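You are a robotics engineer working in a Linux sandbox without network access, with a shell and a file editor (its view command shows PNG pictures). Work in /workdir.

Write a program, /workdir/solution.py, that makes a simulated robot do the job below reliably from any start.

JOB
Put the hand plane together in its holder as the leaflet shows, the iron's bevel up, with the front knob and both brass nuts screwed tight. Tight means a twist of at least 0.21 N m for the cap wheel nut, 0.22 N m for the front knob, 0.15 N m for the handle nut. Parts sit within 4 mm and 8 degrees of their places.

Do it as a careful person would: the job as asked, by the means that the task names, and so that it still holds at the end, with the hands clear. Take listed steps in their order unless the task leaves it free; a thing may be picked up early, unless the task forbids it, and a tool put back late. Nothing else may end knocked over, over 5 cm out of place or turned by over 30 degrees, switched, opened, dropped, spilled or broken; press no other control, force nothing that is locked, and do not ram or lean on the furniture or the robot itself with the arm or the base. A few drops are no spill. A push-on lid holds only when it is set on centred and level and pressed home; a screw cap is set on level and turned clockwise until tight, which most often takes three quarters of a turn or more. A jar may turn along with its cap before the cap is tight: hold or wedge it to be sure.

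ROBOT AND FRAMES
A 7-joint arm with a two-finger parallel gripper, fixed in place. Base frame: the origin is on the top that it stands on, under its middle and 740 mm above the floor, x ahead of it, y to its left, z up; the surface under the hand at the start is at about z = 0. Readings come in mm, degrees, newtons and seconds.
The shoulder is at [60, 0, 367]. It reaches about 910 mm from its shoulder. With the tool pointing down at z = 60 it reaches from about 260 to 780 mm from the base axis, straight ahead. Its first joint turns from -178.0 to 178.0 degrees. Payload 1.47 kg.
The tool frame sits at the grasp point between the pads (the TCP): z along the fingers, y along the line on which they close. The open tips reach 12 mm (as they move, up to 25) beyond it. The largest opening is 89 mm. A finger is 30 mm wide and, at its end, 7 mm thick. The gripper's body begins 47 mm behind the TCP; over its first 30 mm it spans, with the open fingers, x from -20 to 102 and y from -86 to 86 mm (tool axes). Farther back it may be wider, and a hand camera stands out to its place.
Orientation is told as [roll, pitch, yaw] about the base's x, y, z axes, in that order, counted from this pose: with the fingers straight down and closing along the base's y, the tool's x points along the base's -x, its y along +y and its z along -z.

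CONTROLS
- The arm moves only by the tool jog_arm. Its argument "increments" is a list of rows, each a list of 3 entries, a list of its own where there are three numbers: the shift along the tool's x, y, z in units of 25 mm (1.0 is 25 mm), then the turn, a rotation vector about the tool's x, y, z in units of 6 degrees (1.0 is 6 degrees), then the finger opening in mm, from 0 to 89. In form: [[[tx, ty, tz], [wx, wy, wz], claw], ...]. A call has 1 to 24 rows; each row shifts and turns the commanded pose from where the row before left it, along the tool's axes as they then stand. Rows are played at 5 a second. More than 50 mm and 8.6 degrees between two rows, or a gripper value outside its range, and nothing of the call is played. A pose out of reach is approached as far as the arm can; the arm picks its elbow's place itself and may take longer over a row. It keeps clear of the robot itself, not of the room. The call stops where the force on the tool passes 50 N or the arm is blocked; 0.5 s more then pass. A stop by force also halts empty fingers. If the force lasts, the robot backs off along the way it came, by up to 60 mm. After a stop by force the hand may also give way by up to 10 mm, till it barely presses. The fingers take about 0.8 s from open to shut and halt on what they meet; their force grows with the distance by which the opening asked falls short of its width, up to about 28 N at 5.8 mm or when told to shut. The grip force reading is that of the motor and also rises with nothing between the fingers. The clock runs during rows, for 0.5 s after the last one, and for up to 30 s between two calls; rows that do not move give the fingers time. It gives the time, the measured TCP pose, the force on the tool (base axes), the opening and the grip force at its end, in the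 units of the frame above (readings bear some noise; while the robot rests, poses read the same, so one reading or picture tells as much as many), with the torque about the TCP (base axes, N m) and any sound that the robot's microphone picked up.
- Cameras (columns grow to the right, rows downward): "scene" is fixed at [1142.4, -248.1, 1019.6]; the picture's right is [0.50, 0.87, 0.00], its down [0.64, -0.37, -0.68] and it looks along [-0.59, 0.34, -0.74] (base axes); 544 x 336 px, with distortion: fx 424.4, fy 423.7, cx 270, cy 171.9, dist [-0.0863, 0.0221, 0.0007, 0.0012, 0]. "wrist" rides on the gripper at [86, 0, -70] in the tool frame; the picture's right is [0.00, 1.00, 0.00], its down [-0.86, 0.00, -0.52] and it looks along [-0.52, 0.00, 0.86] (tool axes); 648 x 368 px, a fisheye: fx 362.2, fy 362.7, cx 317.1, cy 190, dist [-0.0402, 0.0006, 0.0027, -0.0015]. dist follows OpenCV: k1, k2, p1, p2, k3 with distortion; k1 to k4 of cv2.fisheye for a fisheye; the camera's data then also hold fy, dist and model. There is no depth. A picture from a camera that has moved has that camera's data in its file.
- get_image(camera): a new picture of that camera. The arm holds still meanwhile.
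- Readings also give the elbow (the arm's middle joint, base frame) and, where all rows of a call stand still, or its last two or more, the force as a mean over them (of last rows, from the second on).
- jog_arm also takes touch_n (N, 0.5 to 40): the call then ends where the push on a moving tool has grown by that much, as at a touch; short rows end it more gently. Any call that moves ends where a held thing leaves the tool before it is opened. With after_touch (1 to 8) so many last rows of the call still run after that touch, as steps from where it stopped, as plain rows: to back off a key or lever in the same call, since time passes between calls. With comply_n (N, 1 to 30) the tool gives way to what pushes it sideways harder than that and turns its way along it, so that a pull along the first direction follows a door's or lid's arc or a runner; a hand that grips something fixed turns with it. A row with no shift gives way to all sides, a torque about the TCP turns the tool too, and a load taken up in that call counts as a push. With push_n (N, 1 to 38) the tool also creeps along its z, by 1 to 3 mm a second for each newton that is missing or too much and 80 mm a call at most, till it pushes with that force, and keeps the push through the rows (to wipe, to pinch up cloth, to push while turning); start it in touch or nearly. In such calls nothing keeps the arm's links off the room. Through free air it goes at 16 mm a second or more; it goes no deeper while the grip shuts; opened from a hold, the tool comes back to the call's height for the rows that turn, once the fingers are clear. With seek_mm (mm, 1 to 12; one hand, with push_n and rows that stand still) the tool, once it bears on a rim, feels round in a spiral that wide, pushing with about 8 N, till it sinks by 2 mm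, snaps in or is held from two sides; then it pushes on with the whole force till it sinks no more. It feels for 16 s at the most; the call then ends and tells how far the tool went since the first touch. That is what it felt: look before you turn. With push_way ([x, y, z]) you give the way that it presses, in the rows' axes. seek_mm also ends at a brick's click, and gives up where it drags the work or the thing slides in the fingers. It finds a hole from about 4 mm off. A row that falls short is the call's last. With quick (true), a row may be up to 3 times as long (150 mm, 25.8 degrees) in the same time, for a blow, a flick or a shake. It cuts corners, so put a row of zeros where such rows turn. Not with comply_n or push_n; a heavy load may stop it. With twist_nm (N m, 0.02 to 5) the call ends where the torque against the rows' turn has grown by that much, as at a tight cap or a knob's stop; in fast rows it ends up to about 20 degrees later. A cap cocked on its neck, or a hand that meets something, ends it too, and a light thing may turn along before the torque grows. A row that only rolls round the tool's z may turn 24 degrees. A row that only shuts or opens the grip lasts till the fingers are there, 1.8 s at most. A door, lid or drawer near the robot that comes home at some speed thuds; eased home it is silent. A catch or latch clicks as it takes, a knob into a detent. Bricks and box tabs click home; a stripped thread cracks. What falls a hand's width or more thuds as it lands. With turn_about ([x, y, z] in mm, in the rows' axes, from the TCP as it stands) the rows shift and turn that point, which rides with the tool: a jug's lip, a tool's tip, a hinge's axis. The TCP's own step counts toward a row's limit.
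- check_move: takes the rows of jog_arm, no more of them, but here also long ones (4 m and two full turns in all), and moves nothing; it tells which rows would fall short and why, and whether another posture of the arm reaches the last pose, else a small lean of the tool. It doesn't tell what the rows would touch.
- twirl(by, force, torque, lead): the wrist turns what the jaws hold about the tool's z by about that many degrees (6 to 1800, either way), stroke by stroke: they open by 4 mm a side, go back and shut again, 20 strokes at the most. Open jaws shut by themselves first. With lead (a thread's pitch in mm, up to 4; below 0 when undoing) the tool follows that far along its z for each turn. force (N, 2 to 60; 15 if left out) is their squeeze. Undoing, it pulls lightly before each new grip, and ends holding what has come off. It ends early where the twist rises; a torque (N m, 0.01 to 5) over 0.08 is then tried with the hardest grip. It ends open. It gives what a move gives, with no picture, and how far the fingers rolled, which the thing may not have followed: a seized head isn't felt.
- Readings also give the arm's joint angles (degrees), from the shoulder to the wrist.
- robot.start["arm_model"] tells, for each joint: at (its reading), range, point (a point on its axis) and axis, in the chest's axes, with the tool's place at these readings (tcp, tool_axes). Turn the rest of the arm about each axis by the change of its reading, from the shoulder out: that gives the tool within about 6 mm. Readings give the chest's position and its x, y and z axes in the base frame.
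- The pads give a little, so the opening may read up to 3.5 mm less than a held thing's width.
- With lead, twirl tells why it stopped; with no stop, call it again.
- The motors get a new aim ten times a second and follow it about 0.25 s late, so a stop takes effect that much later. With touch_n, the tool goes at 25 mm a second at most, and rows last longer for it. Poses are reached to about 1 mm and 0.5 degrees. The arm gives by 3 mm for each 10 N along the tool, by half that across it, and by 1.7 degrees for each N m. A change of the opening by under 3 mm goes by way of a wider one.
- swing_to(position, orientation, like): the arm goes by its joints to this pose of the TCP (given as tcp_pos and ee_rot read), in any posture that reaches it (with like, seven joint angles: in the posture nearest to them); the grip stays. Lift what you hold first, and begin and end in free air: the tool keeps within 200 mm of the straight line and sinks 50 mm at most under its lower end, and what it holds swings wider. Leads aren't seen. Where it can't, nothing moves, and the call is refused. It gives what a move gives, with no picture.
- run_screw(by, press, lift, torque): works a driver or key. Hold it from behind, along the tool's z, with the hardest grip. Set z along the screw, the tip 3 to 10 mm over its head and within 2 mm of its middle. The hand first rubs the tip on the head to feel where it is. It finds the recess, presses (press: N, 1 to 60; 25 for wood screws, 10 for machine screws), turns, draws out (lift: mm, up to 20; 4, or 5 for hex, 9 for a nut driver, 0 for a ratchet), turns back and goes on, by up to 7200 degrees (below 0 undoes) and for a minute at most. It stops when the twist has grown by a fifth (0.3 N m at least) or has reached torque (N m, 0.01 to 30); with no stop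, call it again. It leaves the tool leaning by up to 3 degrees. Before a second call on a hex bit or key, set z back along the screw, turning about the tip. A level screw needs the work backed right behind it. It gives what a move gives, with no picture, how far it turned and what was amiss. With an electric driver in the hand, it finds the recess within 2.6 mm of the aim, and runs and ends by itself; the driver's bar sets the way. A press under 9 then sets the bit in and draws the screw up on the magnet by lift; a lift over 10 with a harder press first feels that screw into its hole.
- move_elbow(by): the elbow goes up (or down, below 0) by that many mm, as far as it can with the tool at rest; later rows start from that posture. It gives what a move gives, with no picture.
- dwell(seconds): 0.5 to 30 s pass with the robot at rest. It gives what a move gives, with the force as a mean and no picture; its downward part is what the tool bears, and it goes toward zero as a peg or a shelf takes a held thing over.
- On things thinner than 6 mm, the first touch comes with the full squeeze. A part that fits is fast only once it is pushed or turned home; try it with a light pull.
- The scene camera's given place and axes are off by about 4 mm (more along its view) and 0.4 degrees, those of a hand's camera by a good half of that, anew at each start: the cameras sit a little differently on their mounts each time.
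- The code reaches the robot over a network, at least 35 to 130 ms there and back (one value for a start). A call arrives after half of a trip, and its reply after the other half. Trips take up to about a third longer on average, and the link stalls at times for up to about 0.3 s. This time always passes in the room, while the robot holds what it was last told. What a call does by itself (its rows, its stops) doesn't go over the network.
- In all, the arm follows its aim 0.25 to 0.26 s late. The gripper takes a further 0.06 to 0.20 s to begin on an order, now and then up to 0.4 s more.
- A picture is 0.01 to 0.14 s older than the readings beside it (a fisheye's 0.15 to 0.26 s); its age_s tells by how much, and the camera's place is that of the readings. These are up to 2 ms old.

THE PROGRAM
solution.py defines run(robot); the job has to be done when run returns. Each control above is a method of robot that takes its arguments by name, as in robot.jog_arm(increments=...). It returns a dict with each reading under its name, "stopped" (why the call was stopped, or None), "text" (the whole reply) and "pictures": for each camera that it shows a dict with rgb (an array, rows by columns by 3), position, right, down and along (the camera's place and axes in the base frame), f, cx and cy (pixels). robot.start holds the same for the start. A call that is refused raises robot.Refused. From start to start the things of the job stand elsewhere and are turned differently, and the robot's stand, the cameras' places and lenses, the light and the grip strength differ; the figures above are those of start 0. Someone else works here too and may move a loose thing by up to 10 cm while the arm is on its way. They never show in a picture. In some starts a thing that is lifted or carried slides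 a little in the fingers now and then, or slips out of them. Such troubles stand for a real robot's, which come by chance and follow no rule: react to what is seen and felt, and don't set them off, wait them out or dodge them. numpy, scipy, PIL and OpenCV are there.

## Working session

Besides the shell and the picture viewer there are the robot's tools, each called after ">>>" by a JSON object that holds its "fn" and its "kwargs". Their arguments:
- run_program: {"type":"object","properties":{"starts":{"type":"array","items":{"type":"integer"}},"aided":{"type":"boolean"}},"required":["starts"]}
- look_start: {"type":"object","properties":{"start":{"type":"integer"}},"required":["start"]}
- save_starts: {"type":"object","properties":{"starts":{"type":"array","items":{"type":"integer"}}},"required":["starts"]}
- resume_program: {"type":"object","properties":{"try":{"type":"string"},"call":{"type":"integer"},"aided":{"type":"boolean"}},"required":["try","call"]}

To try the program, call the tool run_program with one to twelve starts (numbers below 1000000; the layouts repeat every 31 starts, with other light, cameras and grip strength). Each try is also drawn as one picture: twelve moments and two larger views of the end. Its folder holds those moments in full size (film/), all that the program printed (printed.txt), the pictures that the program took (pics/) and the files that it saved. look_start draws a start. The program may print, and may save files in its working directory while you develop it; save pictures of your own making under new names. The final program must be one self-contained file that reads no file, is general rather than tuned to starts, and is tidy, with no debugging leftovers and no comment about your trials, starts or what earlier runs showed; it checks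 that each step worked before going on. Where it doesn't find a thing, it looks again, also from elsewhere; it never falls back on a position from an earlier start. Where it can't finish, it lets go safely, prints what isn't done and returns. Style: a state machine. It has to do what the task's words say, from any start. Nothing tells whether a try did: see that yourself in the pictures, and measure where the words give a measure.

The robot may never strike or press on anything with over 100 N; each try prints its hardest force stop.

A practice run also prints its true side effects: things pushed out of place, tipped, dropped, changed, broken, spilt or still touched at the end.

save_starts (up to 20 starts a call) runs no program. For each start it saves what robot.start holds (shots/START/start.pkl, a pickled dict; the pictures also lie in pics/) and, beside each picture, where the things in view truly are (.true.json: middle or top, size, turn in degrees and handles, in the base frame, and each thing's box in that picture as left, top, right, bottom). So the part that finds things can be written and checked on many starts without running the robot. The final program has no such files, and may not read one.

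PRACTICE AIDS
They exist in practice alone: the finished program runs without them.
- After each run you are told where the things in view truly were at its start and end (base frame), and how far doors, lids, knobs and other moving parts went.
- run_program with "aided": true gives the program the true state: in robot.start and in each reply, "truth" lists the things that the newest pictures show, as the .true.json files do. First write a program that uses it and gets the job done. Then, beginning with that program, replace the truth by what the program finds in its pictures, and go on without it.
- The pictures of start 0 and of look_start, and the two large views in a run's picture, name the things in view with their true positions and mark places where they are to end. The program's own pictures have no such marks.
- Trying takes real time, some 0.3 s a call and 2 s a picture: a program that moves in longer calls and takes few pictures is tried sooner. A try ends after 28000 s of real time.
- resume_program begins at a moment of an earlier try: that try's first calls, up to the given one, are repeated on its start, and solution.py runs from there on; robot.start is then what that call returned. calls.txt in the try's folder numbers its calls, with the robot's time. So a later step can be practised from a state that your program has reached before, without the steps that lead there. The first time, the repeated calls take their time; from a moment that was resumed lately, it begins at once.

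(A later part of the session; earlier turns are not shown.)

```bash
cd /workdir/dev; cat m4_plan.py; cat m1_geom.py
```

```text
# ---------------------------------------------------------------- planning

class Chain:
    """The arm's kinematics, from the model that the robot gives."""

    def __init__(self, start):
        model = start["arm_model"]
        chest = np.array(start["chest position"])
        self.at, self.range = np.array(model["at"]), np.array(model["range"])
        self.points, self.axes = np.array(model["point"]) + chest, np.array(model["axis"])
        self.axes /= norm(self.axes)[:, None]
        self.tool = frame(np.array(model["tcp"]) + chest)
        self.tool[:3, :3] = Rotation.from_matrix(np.array(model["tool_axes"]).T).as_matrix()

    def forward(self, q):
        """The tool's pose, and a point on each joint's axis with its direction."""
        turn, shift, points, axes = np.eye(3), np.zeros(3), [], []
        for point, axis, angle in zip(self.points, self.axes, np.radians(q - self.at)):
            points.append(turn @ point + shift)
            axes.append(turn @ axis)
            turn = turn @ cv2.Rodrigues(axis * angle)[0]
            shift = points[-1] - turn @ point
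        pose = frame(shift)
        pose[:3, :3] = turn
        return pose @ self.tool, np.array(points), np.array(axes)

    def solve(self, tool, seed=None):
        """Joint angles with the elbow up and some room to each limit, or None."""
        if norm(apply(tool, (0, 0, -247)) - SHOULDER) > 722:
            return None
        if seed is None:
            wrist = apply(tool, (0, 0, -247)) - SHOULDER
            way = np.degrees(np.arctan2(wrist[1], wrist[0]))
            far = norm(wrist[:2])
            q = np.array([way, np.interp(far, [200, 700], [0, 65]), 0, np.interp(far, [200, 700], [160, 55]),
                          0, 35, wrap(way - split_turn(tool)[1] - 180)])
        else:
            q = np.array(seed, float)
        for _ in range(40):
            pose, points, axes = self.forward(q)
            turn = cv2.Rodrigues(tool[:3, :3] @ pose[:3, :3].T)[0].ravel()
            error = np.r_[tool[:3, 3] - pose[:3, 3], 200 * turn]
            if norm(error) < 0.5:
                break
            jacobian = np.vstack([np.cross(axes, pose[:3, 3] - points).T, 200 * axes.T])
            gain = jacobian.T @ np.linalg.inv(jacobian @ jacobian.T + 30 * np.eye(6))
            relax = -0.3 * np.radians(q) * [0, 0, 1, 0, 0.1, 0, 0] * min(1.0, norm(error) / 20)
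            step = np.degrees(gain @ error + relax - gain @ (jacobian @ relax))
            q = q + step * min(1.0, 20 / np.abs(step).max())
        else:
            return None
        if seed is None:
            q[6] = wrap(q[6])
        roomy = np.all((q > self.range[:, 0] + 9) & (q < self.range[:, 1] - 9))
        return q if roomy and q[3] > 36 else None

    def forearm(self, q):
        """Points along the links from the elbow to the flange."""
        points = self.forward(q)[1]
        return np.vstack([np.linspace(points[3], points[4], 6), np.linspace(points[4], points[6], 4)])


PALM = np.vstack([box_points((-27, -53, -80), (27, 53, -42), 10), box_points((-37, -53, -150), (37, 53, -80)),
                  box_points((-57, -21, -115), (-35, 21, -75), 10), box_points((75, -14, -100), (108, 14, -61), 10),
                  np.linspace((38, 0, -124), (80, 0, -90), 7)])


@functools.cache
def hand_points(opening):
    tip, side = tip_reach(opening), opening / 2
    knuckle = np.array([0, np.interp(opening, [10, 89], [57, 88]), np.interp(opening, [10, 60, 89], [-38, -52, -68])])
    finger = np.vstack([box_points((-15, side, tip - 15), (15, side + 7, tip), 6),
                        box_points((-15, side, tip - 48), (15, side + 13, tip - 15), 8),
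                        *(np.linspace((x, side + 13, tip - 38), knuckle + (x, 0, 0), 6) for x in (-8, 8)),
                        np.linspace(knuckle, (0, 50, -88), 4)])
    return np.vstack([finger, finger * [1, -1, 1], PALM])


class World:
    """What is known of the bench, and the free room that it leaves."""

    def __init__(self, chain):
        self.chain = chain
        self.holder = self.plane = self.leaflet = self.rest = None
        self.loose = {}
        self.fitted = []

    def height_of(self, part, point):
        """The height of what a part near this point lies on."""
        resting = part is IRON and (self.rest is None or norm((point - self.rest[:3, 3])[:2]) < 45)
        return REST_HEIGHT if resting else 0.0

    def stands(self, part, pose):
        """Whether a part at this pose stands the right way up on the mat or on its rest."""
        return tilt_of(pose) < 6 and abs(pose[2, 3] - self.height_of(part, pose[:3, 3])) < 3

    def room_distance(self, points):
        """The distance of each point from the robot's stand, the walls and the leaflet."""
        found = [box_distance(points, (-135, -130, 60), (135, 210, 100)) - 5,
                 post_distance(points, (0, 0), 112, 70), post_distance(points, SHOULDER[:2], 66, 420),
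                 post_distance(points, (-100, 165), 45, 2000)]
        if self.holder is not None:
            local = apply(inv(self.holder), points)
            found += [BACK_WALL - local[:, 1], SIDE_WALLS - np.abs(local[:, 0])]
        if self.leaflet is not None:
            local = apply(inv(self.leaflet), points)
            lean = np.radians(LEAFLET_LEAN)
            found.append(np.maximum(
                box_distance(local, (-LEAFLET_WIDTH / 2, 0, 0), (LEAFLET_WIDTH / 2, LEAFLET_DEPTH, LEAFLET_HEIGHT)),
                local[:, 2] * np.sin(lean) - local[:, 1] * np.cos(lean)))
        return np.min(found, axis=0)

    def clearance(self, points, without=None):
        """The least distance of the points from anything but the bench top and one part."""
        least = self.room_distance(points).min()
        points = points[points[:, 2] < 200]
        if len(points) == 0:
            return least
        found = [part.distance(pose, points) for part, pose in self.loose.items() if part is not without]
        if self.rest is not None:
            found.append(IRON_REST.distance(self.rest, points))
        if self.plane is not None:
            found.append(PLANE.distance(self.plane, points))
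            found += [part.distance(self.plane @ part.seat, points) for part in self.fitted]
        return min([least] + [d.min() for d in found])

    def free(self, tool, q, cloud, margin, without=None):
        points = apply(tool, cloud)
        links = self.chain.forearm(q)
        return (points[:, 2].min() > min(margin, 0.0) - 0.5 and self.clearance(points, without) > margin
                and self.clearance(links) > 58 and links[:, 2].min() > 100)

    def posture(self, tool, cloud, margin, without=None):
        """The joint angles at a pose if the arm reaches it and stands free there, else None."""
        if self.clearance(apply(tool, cloud), without) <= margin:
            return None
        q = self.chain.solve(tool)
        return q if q is not None and self.free(tool, q, cloud, margin, without) else None

    def route(self, start, q, goal, cloud, low):
        """The poses of a free way from `start` to `goal`, or None. A `low` way rises as late as it can."""
        q_goal = self.chain.solve(goal)
        if q_goal is None:
            return None
        a, b = start[:3, 3], goal[:3, 3]
        turn = wrap(split_turn(goal)[1] - split_turn(start)[1])
        expected = (q_goal[0] + q_goal[2] - q[0] - q[2]) - (q_goal[6] - q[6])
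        turn += 360 * round((expected - turn) / 360)
        ends = [self.clearance(apply(pose, cloud)) for pose in (start, goal)]
        between = (a[:2] + b[:2]) / 2 - SHOULDER[:2]
        detours = [[], [SHOULDER[:2] + between / max(norm(between), 1) * 420]]
        if self.holder is not None:
            xa, xb = (apply(inv(self.holder), p)[0] for p in (a, b))
            detours += [[apply(self.holder, (x, y, 0))[:2] for x in xs]
                        for y in (-40, -180) for xs in ([xa], [xb], [xa, xb], [0])]
        below = max(pose[2, 3] - apply(pose, cloud)[:, 2].min() for pose in (start, goal))
        back = (a - b) * (1, 1, 0) / max(norm((a - b)[:2]), 130)
        tries = [[a, np.r_[b[:2], a[2]] + d * back, b + d * back, b] for d in (100, 130) if low and b[2] > a[2] + 25]
        tries.append([a, b])
        for height in (below + 75, below + 160, below + 220, below + 300):
            z = max(height, min(a[2], b[2]))
            tries += [[a, np.r_[a[:2], max(z, a[2])], *(np.r_[xy, z] for xy in via), np.r_[b[:2], max(z, b[2])], b]
                      for via in detours]
        for corners in tries:
            poses = interpolate(start, goal, corners, turn)
            if self.follows(poses, q, cloud, (a, b), ends):
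                return poses
        return None

    def follows(self, poses, q, cloud, ends, end_clearances):
        """Whether the arm gets through these poses; the margin shrinks towards tight ends."""
        margins = [min([20.0] + [0.7 * c - 1 + 0.15 * norm(pose[:3, 3] - p)
                                 for p, c in zip(ends, end_clearances)]) for pose in poses]
        if any(self.clearance(apply(pose, cloud)) <= m for pose, m in zip(poses, margins)):
            return False
        misses = 0
        for i, (pose, margin) in enumerate(zip(poses, margins)):
            solved = self.chain.solve(pose, q)
            if solved is None and misses == i and i < 4:
                misses += 1
                continue
            if solved is None or not self.free(pose, solved, cloud, margin):
                return False
            q = solved
        return True


def interpolate(start, goal, corners, turn, step=22.0, step_turn=4.0):
    """Poses along the corners; the hand turns on all legs but an upright first and last one."""
    (lean_a, yaw), (lean_b, _) = split_turn(start), split_turn(goal)
    legs = list(zip(corners, corners[1:]))
    shares = np.array([norm((b - a)[:2]) + 1e-3 * (len(legs) == 1 or 0 < i < len(legs) - 1)
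                       for i, (a, b) in enumerate(legs)])
    done = np.r_[0, np.cumsum(shares)] / shares.sum()
    swing = abs(turn) + norm(lean_b - lean_a)
    poses = []
    for (a, b), s0, s1 in zip(legs, done, done[1:]):
        n = int(np.ceil(max(norm(b - a) / step, swing * (s1 - s0) / step_turn) / 2)) * 2
        for u in np.arange(1, n + 1) / max(n, 1):
            s = s0 + (s1 - s0) * u
            poses.append(tool_pose(a + (b - a) * u, yaw + turn * s, lean_a + (lean_b - lean_a) * s))
    return poses or [goal]


def hover_over(tool, distance):
    """The pose from which the hand comes in to a grasp."""
    return tool @ frame((0, 0, -distance))


def can_pick(world, part, pose, grasp, margin=3):
    """Whether the hand gets to a grasp, with the fingers open, and away again."""
    tool, cloud = pose @ grasp.tool, hand_points(grasp.opening)
    return (world.clearance(apply(tool, hand_points(grasp.width)), part) > margin - 1
            and all(world.posture(hover_over(tool, h), cloud, margin + h / 15, part) is not None for h in (0, 15, 35, 70))
            and all(part.distance(pose, apply(hover_over(tool, h), cloud)).min() > 2 for h in range(0, 60, 10)))


RELEASE_TURNS = np.array([frame(pitch=lean, roll=roll) @ DOWN
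                          for lean in range(-70, 71, 5) for roll in (0, -10, 10, -20, 20, -30, 30)])


@functools.cache
def hand_corners(width, opening):
    points = np.vstack([hand_points(width), hand_points(opening)])
    return points[ConvexHull(points).vertices]


def releases(part, held, grasp):
    """The costs and the tool's poses for letting go of a held part over the mat at the origin.

    The cheapest leave the part upright, with the least way to fall and the least lean of the hand.
    """
    turns = np.concatenate([[moved_to(inv(held), 0)], RELEASE_TURNS])
    ups = turns[:, 2, :3].T
    part_low = (apply(held, part.corners) @ ups).min(0)
    height = np.maximum(-part_low, 1 - (hand_corners(grasp.width, grasp.opening) @ ups).min(0))
    tilt, lean = (np.degrees(np.arccos(np.clip(c, -1, 1))) for c in (held[:3, 2] @ ups, -ups[2]))
    turns[:, :3, 3] = -turns[:, :3, :3] @ apply(held, part.middle)
    turns[:, 2, 3] = height
    return tilt / 4 + np.clip(tilt - 5, 0, 8) / 2 + (height + part_low) / 3 + lean / 30 + np.maximum(lean - 70, 0), turns


def pad_contact(part, grasp):
    """How surely the pads meet the part face to face, from 0 to 1."""
    points = apply(inv(grasp.tool), part.skin)
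    depth = tip_reach(grasp.width) - points[:, 2]
    inset = np.min([depth, 34 - depth, 15 - np.abs(points[:, 0])], 0)
    between = (np.abs(points[:, 0]) < 15) & (depth > 0) & (depth < 48)
    faces = []
    for side in (-1, 1):
        out = np.where(between, side * points[:, 1], -np.inf)
        if abs(out.max() - grasp.width / 2) > 2:
            return 0.0
        faces.append(np.flatnonzero(out > out.max() - 0.6))
        faces[-1] = faces[-1][np.argsort(-inset[faces[-1]])[:40]]
    askew = norm(points[faces[0], None, ::2] - points[faces[1], ::2]).min()
    return min(1.0, *(inset[face[0]] / 6 for face in faces)) * (askew < 2 + 0.33 * grasp.width)


def fetches(part, pose):
    """Grasps that bring a part to a better place or stand it up, the most promising first."""
    found = []
    for pinch in part.pinches:
        for axis in pinch.directions(pose):
            slope = np.degrees(np.arcsin(np.clip(axis[2], -1, 1)))
            base = frame(apply(pose, pinch.centre), np.degrees(np.arctan2(-axis[0], axis[1])), roll=slope)
            for lean, side, roll, (depth, play) in itertools.product(
                    range(-70, 71, 10) if abs(slope) < 50 else (), (0, 180), (0, -7, 7, -13, 13, -19, 19),
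                    ((13, 15), (9, 15), (5, 15), (11, 8), (7, 8), (3, 8))):
                tips = base @ frame(pitch=lean) @ frame(yaw=side, roll=roll) @ frame((0, 0, -depth))
                grasp = Grasp(tips, pinch.width, play=play)
                lowest = apply(grasp.tool, hand_corners(grasp.width, grasp.opening))[:, 2].min()
                grasp.tool = inv(pose) @ raised(grasp.tool, max(0, 1 - lowest))
                if (contact := pad_contact(part, grasp)) > 0.4:
                    grasp.cost = (pinch.cost + abs(lean) / 20 + abs(roll) / 4 + abs(slope) / 10 + (15 - play) / 5
                                  + 4 * (1 - contact) + releases(part, inv(grasp.tool), grasp)[0].min())
                    found.append(grasp)
    return sorted(found, key=lambda grasp: grasp.cost)


def pushes(world, part, pose, length=60):
    """Straight pushes with shut fingers, as the tool's first and last pose; those that free a part most come first."""
    found, cloud = [], hand_points(0)
    for way in range(0, 360, 30):
        lane = frame(apply(pose, part.middle) * (1, 1, 0), way)
        points = apply(inv(lane) @ pose, part.skin)
        room = [min(world.clearance(apply(pose, part.cloud) + d * lane[:3, 0] + 3 * Z, part),
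                    world.room_distance(apply(lane, [(d, 0, 90)]))[0] - 70) for d in (15, 30, 45)]
        for height, yaw in itertools.product(np.arange(1.5, points[:, 2].max() - 1, 4), (90, -90, 0, 180)):
            met = points[(np.abs(points[:, 1]) < 7) & (points[:, 2] > height + 1), 0]
            if len(met):
                first = lane @ tool_pose((met.min() - (12 if yaw % 180 else 20), 0, height + tip_reach(0)), yaw)
                found.append((height / 4 - min(room) - min(room[-1], 30) / 2, first, frame(length * lane[:3, 0]) @ first))
    for _, first, last in sorted(found, key=lambda f: f[0]):
        way_in = [raised(first, h) for h in (0, 20, 50)]
        if (all(part.distance(pose, apply(tool, cloud)).min() > 2 for tool in way_in)
                and all(world.posture(tool, cloud, 1, part) is not None for tool in way_in + list(np.linspace(first, last, 7)))):
            yield first, last
"""Assembles the hand plane in its holder, step by step as the leaflet shows.

Lengths are in mm, angles in degrees, poses are 4 x 4 matrices. The frames of the
plane and of its parts have x towards the plane's rear and z up, with z = 0 on the
surface that the thing stands on.
"""
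import functools
import itertools

import cv2
import numpy as np
from scipy.spatial import ConvexHull
from scipy.spatial.transform import Rotation


class Trouble(Exception):
    """A step did not work out."""


# ---------------------------------------------------------------- geometry

def frame(xyz=(0, 0, 0), yaw=0.0, pitch=0.0, roll=0.0):
    (cy, cp, cr), (sy, sp, sr) = (f(np.radians([yaw, pitch, roll])) for f in (np.cos, np.sin))
    return np.array([[cy * cp, cy * sp * sr - sy * cr, cy * sp * cr + sy * sr, xyz[0]],
                     [sy * cp, sy * sp * sr + cy * cr, sy * sp * cr - cy * sr, xyz[1]],
                     [-sp, cp * sr, cp * cr, xyz[2]],
                     [0, 0, 0, 1.0]])


def twist(six):
    """The pose of a shift and a rotation vector."""
    pose = frame(six[:3])
    pose[:3, :3] = cv2.Rodrigues(np.radians(np.asarray(six[3:6], float)))[0]
    return pose


def untwist(pose):
    return np.r_[pose[:3, 3], Rotation.from_matrix(pose[:3, :3]).as_rotvec(degrees=True)]


def inv(pose):
    return np.linalg.inv(pose)


def apply(pose, points):
    return np.asarray(points, float) @ pose[:3, :3].T + pose[:3, 3]


def moved_to(pose, xyz):
    out = pose.copy()
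    out[:3, 3] = xyz
    return out


def raised(pose, dz):
    return frame((0, 0, dz)) @ pose


def wrap(angle):
    return (angle + 180.0) % 360.0 - 180.0


def heading(pose):
    return np.degrees(np.arctan2(pose[1, 0], pose[0, 0]))


def tilt_of(pose):
    return np.degrees(np.arccos(np.clip(pose[2, 2], -1, 1)))


def norm(v):
    return np.linalg.norm(v, axis=-1)


DOWN = np.diag([-1.0, 1.0, -1.0, 1.0])


def split_turn(tool):
    """A tool's orientation as a lean (a level rotation vector) and a yaw."""
    upright = tool @ DOWN
    axis = np.cross([0, 0, 1.0], upright[:3, 2])
    lean = axis / max(norm(axis), 1e-9) * tilt_of(upright)
    return lean, heading(twist(np.r_[0, 0, 0, -lean]) @ upright)


def tool_pose(xyz, yaw, lean=(0, 0, 0)):
    return twist(np.r_[xyz, lean]) @ frame(yaw=yaw) @ DOWN


def box_points(low, high, step=12.0):
    """Points on the surface of a box."""
    axes = [np.linspace(a, b, max(2, int(np.ceil((b - a) / step)) + 1)) for a, b in zip(low, high)]
    grid = np.stack(np.meshgrid(*axes), -1).reshape(-1, 3)
    return grid[(np.isclose(grid, low) | np.isclose(grid, high)).any(1)]


def box_distance(points, low, high):
    low, high = np.asarray(low, float), np.asarray(high, float)
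    out = np.abs(points - (low + high) / 2) - (high - low) / 2
    return norm(np.maximum(out, 0)) + np.minimum(out.max(-1), 0)


def post_distance(points, xy, radius, top):
    out = np.stack([norm(points[:, :2] - xy) - radius, points[:, 2] - top], -1)
    return norm(np.maximum(out, 0)) + np.minimum(out.max(-1), 0)


def robust_fit(misfit, x, spread, weights, scales):
    """Gauss-Newton steps from `x` that discount misfits beyond each scale and draw `x` to zero."""
    pull = 1 / spread ** 2
    for scale in scales:
        error = misfit(x)
        jacobian = np.stack([(misfit(x + 0.01 * e) - error) / 0.01 for e in np.eye(len(x))], 1)
        w = (weights / (1 + (error / scale) ** 2)) ** 2
        x = x - np.linalg.solve(jacobian.T @ (w[:, None] * jacobian) + np.diag(pull),
                                jacobian.T @ (w * error) + pull * x)
    return x
```

```bash
cd /workdir/dev; cat m9_debug.py; cat dig.sh rep.sh; ls ../runs | tail -30
```

```text
# ================================================================ DEV ONLY
import pickle, io, base64, traceback, time, zlib
np.set_printoptions(suppress=True, precision=2, linewidth=200)
DBG = dict(calls=0, t=0, views=[], shows=[], truth={}, snaps={}, state='', dropped={}, exams=[])
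_print = print
LOG = open('log.txt', 'w')
def print(*a, **k): _print(*a, file=LOG, flush=True)
def note(*a):
    if not a: return
    print('  ', *[('%.2f' % x if isinstance(x, (float, np.floating)) else x) for x in a])
def show(view, part, pose):
    DBG['shows'].append((getattr(view, 'index', -1), part.name, pose, DBG['state']))
def brief(o):
    skip = ('joint angles', 'elbow', 'chest', 'contact_force', 'grip_force', 'joints allow')
    return ' | '.join(l for l in o['text'].split('\n') if not l.startswith(skip))[:600]
class Spy:
    def __init__(s, r): s.r = r; s.start = r.start; s.Refused = r.Refused
    def __getattr__(s, n):
        def f(**k):
            DBG['calls'] += 1
            if n == 'twirl' and FAST:
                k['by'] = 100 if k['by'] > 100 else 6
                o = s.r.twirl(**k); o['stopped'] = 'twist (skipped)'; return o
            o = getattr(s.r, n)(**k)
            DBG['t'] = o.get('t', DBG['t'])
            for t in o.get('truth') or []: DBG['truth'][t['name']] = t
            if n in ('twirl',) or 'push_n' in k or 'twist_nm' in k or 'sound' in o['text'] or 'hear' in o['text']: print('    #%d %s %s' % (DBG['calls'], n, {a: b for a, b in k.items() if a != 'increments'}), brief(o))
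            elif o.get('stopped'): print('    #%d stopped' % DBG['calls'], o['stopped'][:50 if 'as was asked' in o['stopped'] else 300])
            return o
        return f
_look = Arm.look
def look(self):
    v = _look(self); v.index = len(DBG['views'])
    DBG['views'].append(dict(picture=v.lens, tool=v.tool, opening=v.opening, state=DBG['state'], call=DBG['calls'], truth=dict(DBG['truth'])))
    if DBG['truth'] and DBG.get('part') and not DBG['state'].startswith(('find_h','surv','calib')):
        t = DBG['truth'].get(DBG['part'])
        j = DBG.get('job')
        if t and j is not None and j.held is not None:
            P = v.tool @ j.held; c = apply(P, j.part.middle)
            print('      truth-held', np.round(np.array(t['centre']) - c, 1), 'yaw %.0f tilt %s/%.0f' % (wrap(t['yaw'] - heading(P)), t['tilt'], tilt_of(P)))
        elif t and t != DBG.get('said'): print('      truth', t['name'], t['centre'], t['yaw'], t['tilt'], t['foot_top_z']); DBG['said'] = t
    return v
Arm.look = look
_OBJ = {p.name: p for p in PARTS}
for p in PARTS:
    for i, g in enumerate(p.grasps): _OBJ['%s/%d' % (p.name, i)] = g
_OBJ.update(Hold=Hold, Grasp=Grasp)
_IDS = {id(o): k for k, o in _OBJ.items()}
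class Pk(pickle.Pickler):
    def persistent_id(s, o): return _IDS.get(id(o))
class Un(pickle.Unpickler):
    def persistent_load(s, k): return _OBJ[k]
def dumps(x):
    b = io.BytesIO(); Pk(b).dump(x); return b.getvalue()
_find_pose = find_pose
def find_pose(views, world, part, spot):
    DBG['exams'].append(dumps(dict(views=[(v.index, v.before and v.before.index) for v in views], part=part, spot=spot, call=DBG['calls'], truth=DBG['truth'].get(part.name),
                                   world={k: v for k, v in vars(world).items() if k != 'chain'})))
    print('   exam', len(DBG['exams']) - 1)
    return _find_pose(views, world, part, spot)
def snapshot(job, state):
    j = {k: v for k, v in vars(job).items() if k not in ('arm', 'world', 'robot', 'views', 'record') and not isinstance(v, View) and not callable(v)}
    DBG['snaps'][DBG['calls']] = dumps(dict(state=state.__name__, job=j, record=[v.index for v in job.record], dropped=DBG['dropped'], world={k: v for k, v in vars(job.world).items() if k != 'chain'}, chain=vars(job.world.chain),
                    arm=dict(aim=job.arm.aim, claw=job.arm.claw, mount=job.arm.mount, now={k: v for k, v in job.arm.now.items() if k not in ('pictures', 'truth')})))
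_play = Arm.play
def play(self, poses, still=0, **o):
    # test of the recovery: let go of the part somewhere on the carry
    j = DBG.get('job')
    if DROP and DBG['state'].startswith('carry') and len(poses) > 1 and j.part.name not in DBG['dropped'] and (DROP_PARTS is None or PARTS.index(j.part) in DROP_PARTS):
        rng = np.random.default_rng(int(abs(j.world.holder[0, 3]) * 1000 + DBG['calls'] + SEED))
        k = min(len(poses) - 1, int(len(poses) * rng.uniform(*DROP)))
        DBG['dropped'][j.part.name] = 1
        _play(self, poses[:k]); self.claw = min(self.width + 12, 89)
        _play(self, poses[k:k + 1], 2); self.claw = 0; _play(self, [], 3)
        print('   DROPPED at', k, 'of', len(poses), self.tool[:3, 3], 'plane', apply(inv(j.world.plane), self.tool[:3, 3]))
        self.now['stopped'] = 'test drop'; return 'test drop'
    return _play(self, poses, still, **o)
Arm.play = play
_in_seat = Job.in_seat
Job.in_seat = lambda s, pose, above=0.0: _in_seat(s, pose, THREAD_LENGTH + 1 if FAST and s.part.round else above)
class Halt(BaseException): pass
def watch(job):
    def wrapped(name):
        f = getattr(Job, name)
        def g(self):
            part = self.part.name if len(self.world.fitted) < 8 else '-'
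            DBG['state'] = name + ' ' + part; DBG['part'] = part
            snapshot(self, g)
            print('[%d t=%.0f v%d] %s' % (DBG['calls'], DBG['t'], len(DBG['views']), DBG['state']))
            if STOP and DBG['state'].startswith(STOP) and DBG['calls'] != DBG.get('first'): raise Halt()
            try: return f(self)
            except (Trouble, self.robot.Refused) as e:
                if 'test drop' not in str(e):
                    print('   TROUBLE', DBG['state'], e); DBG['troubles'] = DBG.get('troubles', 0) + 1
                    if self.setbacks + 1 >= MAXT: raise Halt()
                raise
            except Exception:
                print(traceback.format_exc()[-1500:]); raise Halt()
        g.__name__ = name
        setattr(Job, name, g)
    for n in STATES:
        if hasattr(Job, n): wrapped(n)
STATES = 'find_holder survey calibrate search approach pick carry insert tighten release regrip put_down recover give_up inspect nudge resume size_up'.split()
def run(robot):
    spy = Spy(robot)
    for t in robot.start.get('truth') or []: DBG['truth'][t['name']] = t
    try:
        if RESUME:
            d = Un(io.BytesIO(zlib.decompress(base64.b64decode(RESUME[1])))).load(); DBG['calls'] = DBG['first'] = RESUME[0]
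            spy.start = d['arm']['now']; DBG['dropped'] = d.get('dropped', {})
            Chain.__init__ = lambda s, start: vars(s).update(d['chain'])
            job = Job(spy); d['job'].pop('picks', 0); vars(job).update(d['job']); vars(job.world).update(d['world']); vars(job.arm).update(d['arm'])
            for v in pickle.loads(base64.b64decode(RESUME[2])):
                v['picture']['rgb'] = cv2.imdecode(v['picture']['rgb'], 1)
                job.record.append(View(v['picture'], v['tool'], job.arm.mount, v['opening'])); job.record[-1].index = len(DBG['views']); DBG['views'].append(v)
            first = d['state']
            if AT: DBG['calls'] = DBG['first'] = AT; job.arm.now = robot.start if 'tcp_pos' in robot.start else robot.dwell(seconds=0.5); job.arm.aim = job.arm.tool
        else:
            job = Job(spy); first = 'find_holder'
        DBG['part'] = job.part.name if len(job.world.fitted) < 8 else None
        watch(job)
        DBG['job'] = job
        if EXPERIMENT: EXPERIMENT(job)
        else: job.run(getattr(job, first))
    except Halt:
        pass
    except Exception:
        print(traceback.format_exc()[-1500:])
    print('END calls', DBG['calls'], 't', DBG['t'], 'pictures', len(DBG['views']), 'cpu %.0f' % time.process_time())
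    j = DBG.get('job')
    print('FITTED', len(j.world.fitted), 'troubles', DBG.get('troubles', 0))
    L = open('log.txt').read().split('\n')
    _print(' ; '.join(l.strip()[:70] for l in L if 'TROUBLE' in l or 'Error' in l or l.startswith(('FITTED', 'END')))[-400:])
    for v in DBG['views']:
        v['picture'] = dict(v['picture'], rgb=cv2.imencode('.png', v['picture']['rgb'])[1])
    pickle.dump(dict(views=DBG['views'], shows=DBG['shows'], snaps=DBG['snaps'], exams=DBG['exams'], mount=j.arm.mount, plane=j.world.plane, holder=j.world.holder, leaflet=j.world.leaflet), open('dbg.pkl', 'wb'))
EXPERIMENT = None
#!/bin/bash
# dig.sh RUN.START [from-call] [n lines]: recovery digest
r=${1%.*}; s=${1#*.}; f=/workdir/runs/$(printf %03d $r)_start$s/log.txt
awk -v c=${2:-0} '/^\[/{n=substr($1,2)+0} n>=c' $f | grep -v '\] size_up\|\] resume\|stock\|^   rim\|^   end\|truth-held\|   hold \|stopped in row.*changed by\|^[a-z].*: \|hypothesis\|twirl\|lifted\|\] release\|\] recover\|\] carry\|\] pick\|\] inspect\|\] tighten\|   exam [0-9]' | cut -c1-${4:-125} | head -${3:-100}
#!/bin/bash
# rep.sh RUN : one-line-per-event digest
for d in /workdir/runs/$(printf %03d $1)_start*; do echo "== $(basename $d)"; grep -h "$2" $d/log.txt | cut -c1-${3:-130}; done
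022_start0
022_start1
022_start10
022_start3
022_start4
022_start5
022_start6
022_start7
022_start8
022_start9
023_start18
023_start2
024_start18
025_start11
025_start12
025_start13
025_start6
025_start7
025_start8
026_start6
027_start12
027_start14
027_start15
027_start16
027_start17
027_start19
027_start20
027_start26
027_start6
027_start8
```

```bash
cd /workdir/dev; echo ---16; head -20 ../runs/027_start16/log.txt | cut -c1-200; echo; head -20 ../runs/027_start16/calls.txt | cut -c1-220; echo ---26; cat ../runs/027_start26/log.txt | cut -c1-220 | head -70
```

```text
---16
[0 t=0 v0] find_holder depth adjuster
   holder 0.74
   holder 0.72
   holder 0.72
   TROUBLE find_holder depth adjuster the holder is not to be seen
depth adjuster: the holder is not to be seen
[6 t=2 v3] recover depth adjuster
[8 t=6 v3] find_holder depth adjuster
   holder 0.74
   holder 0.72
   holder 0.72
   TROUBLE find_holder depth adjuster the holder is not to be seen
depth adjuster: the holder is not to be seen
[14 t=8 v6] recover depth adjuster
[16 t=12 v6] find_holder depth adjuster
   holder 0.74
   holder 0.72
   holder 0.72
   TROUBLE find_holder depth adjuster the holder is not to be seen
depth adjuster: the holder is not to be seen

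1 1.0 s jog_arm
2 1.0 s get_image
3 2.4 s move_elbow
4 2.5 s get_image
5 3.1 s get_image
6 3.7 s get_image
7 5.2 s jog_arm
8 6.2 s jog_arm
9 6.9 s jog_arm
10 7.0 s get_image
11 8.0 s move_elbow
12 8.1 s get_image
13 8.6 s get_image
14 9.2 s get_image
15 10.6 s jog_arm
16 11.6 s jog_arm
17 12.3 s jog_arm
18 12.4 s get_image
19 12.4 s get_image
20 12.9 s get_image
---26
[0 t=0 v0] find_holder depth adjuster
   holder 0.94
   leaflet 0.95 [-15.86 126.97   0.     0.     0.     0.  ]
[4 t=2 v1] survey depth adjuster
   stock front knob 0.98 front knob 0.97- mouth lever 0.97 front knob 0.97- plane iron 0.95 lever cap 0.93 mouth lever 0.93- plane handle 0.92 plane handle 0.92- front knob 0.92- plane iron 0.91- plane handle 0.87- plane
[11 t=20 v4] calibrate depth adjuster
   calibrated 6 3 32 [-0.11  0.79 -6.67 -0.13 -0.09  0.04] [495.04 -70.92] -45.04
   studs 0.88 0.00
[33 t=66 v13] size_up depth adjuster
      truth depth adjuster [194.0, 132.0, 10.0] 136.0 0 [0.0, 21.0]
   stock plane iron 0.97 plane iron 0.81- depth adjuster 0.79 lever cap 0.66-
[36 t=78 v14] approach depth adjuster
   grasp False w 18 lean 30.00 cost 2.50 stood True
   stock depth adjuster 0.78
   located [194.4  132.14] 136.08 0.77
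[41 t=90 v15] pick depth adjuster
      truth depth adjuster [241.0, 145.0, 10.0] 121.0 0 [0.0, 21.0]
   located [194.42 131.99] 136.07 0.00
   TROUBLE pick depth adjuster it does not lie where it was seen
depth adjuster: it does not lie where it was seen
[43 t=93 v16] recover depth adjuster
[45 t=95 v16] search depth adjuster
   examine [237.89 150.29  10.  ]
   exam 0
      hypothesis tilt 122 yaw 121 low -0.7 share 0.55 iou 0.83 [240.17 144.67   8.85]
      hypothesis tilt 24 yaw 125 low -2.4 share 0.49 iou 0.84 [241.85 146.99  13.85]
      hypothesis tilt 176 yaw 120 low -0.2 share 0.49 iou 0.79 [241.18 144.81   9.79]
      hypothesis tilt 155 yaw 120 low -2.3 share 0.52 iou 0.88 [241.02 144.59   8.29]
      hypothesis tilt 45 yaw 120 low -0.6 share 0.43 iou 0.83 [242.18 146.94  12.09]
      hypothesis tilt 90 yaw 122 low -0.9 share 0.43 iou 0.82 [242.3  146.07   9.59]
   found 0.70 17 18 19
[54 t=114 v20] resume depth adjuster
[54 t=114 v20] approach depth adjuster
   grasp False w 18 lean 40.51 cost 27.97 stood False
[56 t=123 v20] pick depth adjuster
   located [244.62 146.72] 120.67 0.41
   gripped 18.20 28.00 [0.3, 1.2, 0.3] [-0.14  0.23  0.13 -0.09 -0.28  0.17]
      truth depth adjuster [239.0, 144.0, 10.0] 117.0 2 [0.0, 21.0]
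   lifted 18.20 [-1.2, -0.2, 0.0]
[64 t=133 v22] put_down depth adjuster
      truth-held [-1.6  0.1  2.8] yaw -4 tilt 2/155
   hold 5.00 1.65 match 0.92 width 18.20 gap 43.66
    #69 stopped stopped in row 5: the force on the tool changed by
   put down [-0.77  2.71  3.05  0.34 -0.11  0.21] tilt 65.04 low -2.41
[73 t=151 v23] search depth adjuster
      truth depth adjuster [243.0, -393.0, 8.0] -110.0 90 [-2.0, 19.0]
   examine [ 242.82 -396.21   10.  ]
   exam 1
      hypothesis tilt 130 yaw -111 low -3.4 share 0.49 iou 0.84 [ 243.22 -392.41    7.2 ]
      hypothesis tilt 29 yaw -112 low -2.2 share 0.53 iou 0.81 [ 245.56 -392.84   10.57]
      hypothesis tilt 9 yaw -111 low 0.8 share 0.39 iou 0.80 [ 244.21 -392.11   12.51]
      hypothesis tilt 83 yaw -110 low 0.0 share 0.65 iou 0.87 [ 242.6  -392.01    9.07]
      hypothesis tilt 135 yaw -112 low -1.7 share 0.46 iou 0.80 [ 245.59 -393.05    8.05]
      hypothesis tilt 99 yaw -111 low -0.3 share 0.43 iou 0.80 [ 245.58 -393.11    8.25]
   found 0.76 24 25 26
[86 t=184 v27] resume depth adjuster
[86 t=184 v27] approach depth adjuster
   grasp False w 66.20 lean 20.13 cost 8.81 stood False
[88 t=190 v27] pick depth adjuster
   located [ 252.13 -395.58] -109.49 0.60
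   gripped 66.80 27.80 [0.9, 0.9, -0.1] [ 0.03 -0.39 -0.54 -0.24  0.07 -0.24]
    #98 stopped stopped in row 7: the held thing left the tool; the commanded pose is now the measured one
   TROUBLE pick depth adjuster the hand was stopped in lifting (stopped in row 7: the held thing left the tool; the commanded pose is now the measured one)
depth adjuster: the hand was stopped in lifting (stopped in row 7: the held thing left the tool; the commanded pose is now the measured one)
[98 t=202 v29] recover depth adjuster
[101 t=207 v29] search depth adjuster
      truth depth adjuster [244.0, -391.0, 8.0] -110.0 90 [-2.0, 19.0]
   examine [ 243.74 -395.42   10.  ]
   exam 2
      hypothesis tilt 71 yaw -108 low 0.0 share 0.59 iou 0.84 [ 243.62 -390.88    9.89]
```

```bash
cd /workdir/dev; ./rep.sh 27 'turned\|seated' 100 | awk '/==/{printf "\n%s ", $2} /turned/{printf "T%d ", $2} /seated/{printf "%s ", $(NF-1)}'; echo; grep -h twirl ../runs/027_start6/log.txt | cut -c1-420 | head -14
```

```text
027_start12 0.69 0.81 0.76 T2234 0.83 0.86 T2160 0.88 0.68 T2172 0.83 
027_start14 0.65 0.78 0.71 T2252 0.79 0.76 T2165 0.89 0.64 T2162 0.77 
027_start15 0.59 0.77 0.72 T2400 0.81 0.67 T2164 0.90 0.68 T2278 0.87 
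027_start16 
027_start17 0.65 0.81 0.76 T2214 0.81 0.67 T2164 0.87 0.62 T2157 0.89 
027_start19 0.60 0.80 0.80 T2214 0.84 0.65 T2165 0.86 0.63 T2173 0.82 
027_start20 0.69 0.82 0.68 T2231 0.78 0.68 T2174 0.85 0.64 T2154 0.78 
027_start26 
027_start6 0.60 0.77 0.68 T2249 0.83 0.79 T2164 0.86 0.66 T2178 0.82 
027_start8 0.54 0.73 0.67 T2224 0.84 0.75 T2174 0.88 0.67 T2183 0.90 
    #294 twirl {'by': 200, 'force': 15, 'torque': 0.252, 'lead': 1.0} t: 532.7 | tcp_pos: [317.8, 349.3, 87.7] | ee_rot: [0.1, 0.1, 70.0] | mean force: [-0.15, 0.06, -0.35] | moment: [-0.06, -0.01, 0.0] | gripper_width: 45.1 | fingers rolled: 200.0 | strokes: 2
    #301 twirl {'by': 1800, 'force': 15, 'torque': 0.252, 'lead': 1.0} t: 599.6 | tcp_pos: [317.4, 349.2, 85.9] | ee_rot: [-0.1, 0.3, 29.9] | mean force: [-0.01, 0.24, -0.11] | moment: [0.0, -0.01, 0.03] | gripper_width: 45.1 | fingers rolled: 940.0 | strokes: 6
    #308 twirl {'by': 1800, 'force': 15, 'torque': 0.252, 'lead': 1.0} t: 664.8 | tcp_pos: [318.1, 349.0, 82.8] | ee_rot: [0.9, 0.2, 29.2] | mean force: [-0.08, -0.08, -0.08] | moment: [0.02, 0.02, 0.02] | gripper_width: 45.1 | fingers rolled: 900.0 | strokes: 6
    #315 twirl {'by': 1800, 'force': 15, 'torque': 0.252, 'lead': 1.0} t: 706.4 | tcp_pos: [317.4, 349.1, 82.0] | ee_rot: [0.0, -0.3, -162.6] | mean force: [0.14, 0.09, 0.02] | moment: [0.02, 0.02, 0.0] | gripper_width: 45.1 | fingers rolled: 209.0 | strokes: 4 | stopped: the twist at the wrist rose to the torque asked for
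    #322 twirl {'by': 40, 'force': 15, 'torque': 0.315, 'lead': 1.0} t: 725.0 | tcp_pos: [318.7, 349.2, 82.0] | ee_rot: [0.3, 0.0, 173.8] | mean force: [0.02, -0.14, -0.02] | moment: [-0.02, 0.02, 0.01] | gripper_width: 45.3 | fingers rolled: 21.0 | strokes: 2 | stopped: the twist at the wrist rose to the torque asked for
    #428 twirl {'by': 200, 'force': 15, 'torque': 0.264, 'lead': 1.0} t: 886.8 | tcp_pos: [245.2, 349.2, 75.4] | ee_rot: [0.6, -1.9, 69.7] | mean force: [-0.08, -0.05, 0.18] | moment: [0.01, 0.0, -0.02] | gripper_width: 55.0 | fingers rolled: 200.0 | strokes: 2
    #430 twirl {'by': 1800, 'force': 15, 'torque': 0.264, 'lead': 1.0} t: 948.3 | tcp_pos: [245.3, 349.5, 75.4] | ee_rot: [1.0, 0.3, 39.4] | mean force: [-0.16, 0.21, 0.12] | moment: [0.02, -0.02, 0.02] | gripper_width: 55.0 | fingers rolled: 930.0 | strokes: 6
    #437 twirl {'by': 1800, 'force': 15, 'torque': 0.264, 'lead': 1.0} t: 1015.1 | tcp_pos: [245.1, 349.5, 70.6] | ee_rot: [-0.1, 0.8, 38.8] | mean force: [-0.26, 0.01, 0.16] | moment: [-0.01, 0.05, -0.02] | gripper_width: 54.9 | fingers rolled: 900.0 | strokes: 6
    #440 twirl {'by': 1800, 'force': 15, 'torque': 0.264, 'lead': 1.0} t: 1041.0 | tcp_pos: [245.1, 349.7, 70.1] | ee_rot: [0.1, 0.0, 135.3] | mean force: [-0.02, -0.12, 0.01] | moment: [0.03, 0.0, -0.01] | gripper_width: 55.4 | fingers rolled: 134.0 | strokes: 3 | stopped: the twist at the wrist rose to the torque asked for
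    #441 twirl {'by': 40, 'force': 15, 'torque': 0.33, 'lead': 1.0} t: 1052.8 | tcp_pos: [245.2, 349.6, 70.0] | ee_rot: [0.0, 0.1, 133.4] | mean force: [0.25, 0.1, -0.07] | moment: [-0.03, 0.0, -0.03] | gripper_width: 54.3 | fingers rolled: 1.0 | strokes: 2 | stopped: the twist at the wrist rose to the torque asked for
    #523 twirl {'by': 200, 'force': 15, 'torque': 0.18, 'lead': 1.0} t: 1185.0 | tcp_pos: [456.8, 349.7, 151.8] | ee_rot: [0.0, 0.2, 70.3] | mean force: [0.0, 0.08, -0.13] | moment: [0.01, 0.03, -0.04] | gripper_width: 31.4 | fingers rolled: 200.0 | strokes: 2
    #530 twirl {'by': 1800, 'force': 15, 'torque': 0.18, 'lead': 1.0} t: 1259.2 | tcp_pos: [456.2, 349.2, 150.0] | ee_rot: [0.1, -1.0, 29.1] | mean force: [-0.06, 0.17, -0.01] | moment: [-0.03, 0.0, -0.02] | gripper_width: 31.4 | fingers rolled: 1120.0 | strokes: 7
    #537 twirl {'by': 1800, 'force': 15, 'torque': 0.18, 'lead': 1.0} t: 1330.3 | tcp_pos: [456.7, 349.3, 147.6] | ee_rot: [0.3, 0.5, 118.6] | mean force: [0.16, 0.01, 0.01] | moment: [0.02, 0.01, -0.02] | gripper_width: 31.8 | fingers rolled: 858.0 | strokes: 7 | stopped: the twist at the wrist rose to the torque asked for
    #544 twirl {'by': 40, 'force': 15, 'torque': 0.22499999999999998, 'lead': 1.0} t: 1343.0 | tcp_pos: [456.6, 350.0, 147.2] | ee_rot: [-0.1, 0.0, 78.7] | mean force: [0.14, -0.08, -0.06] | moment: [0.02, 0.04, 0.05] | gripper_width: 31.9 | fingers rolled: 40.0 | strokes: 1
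```

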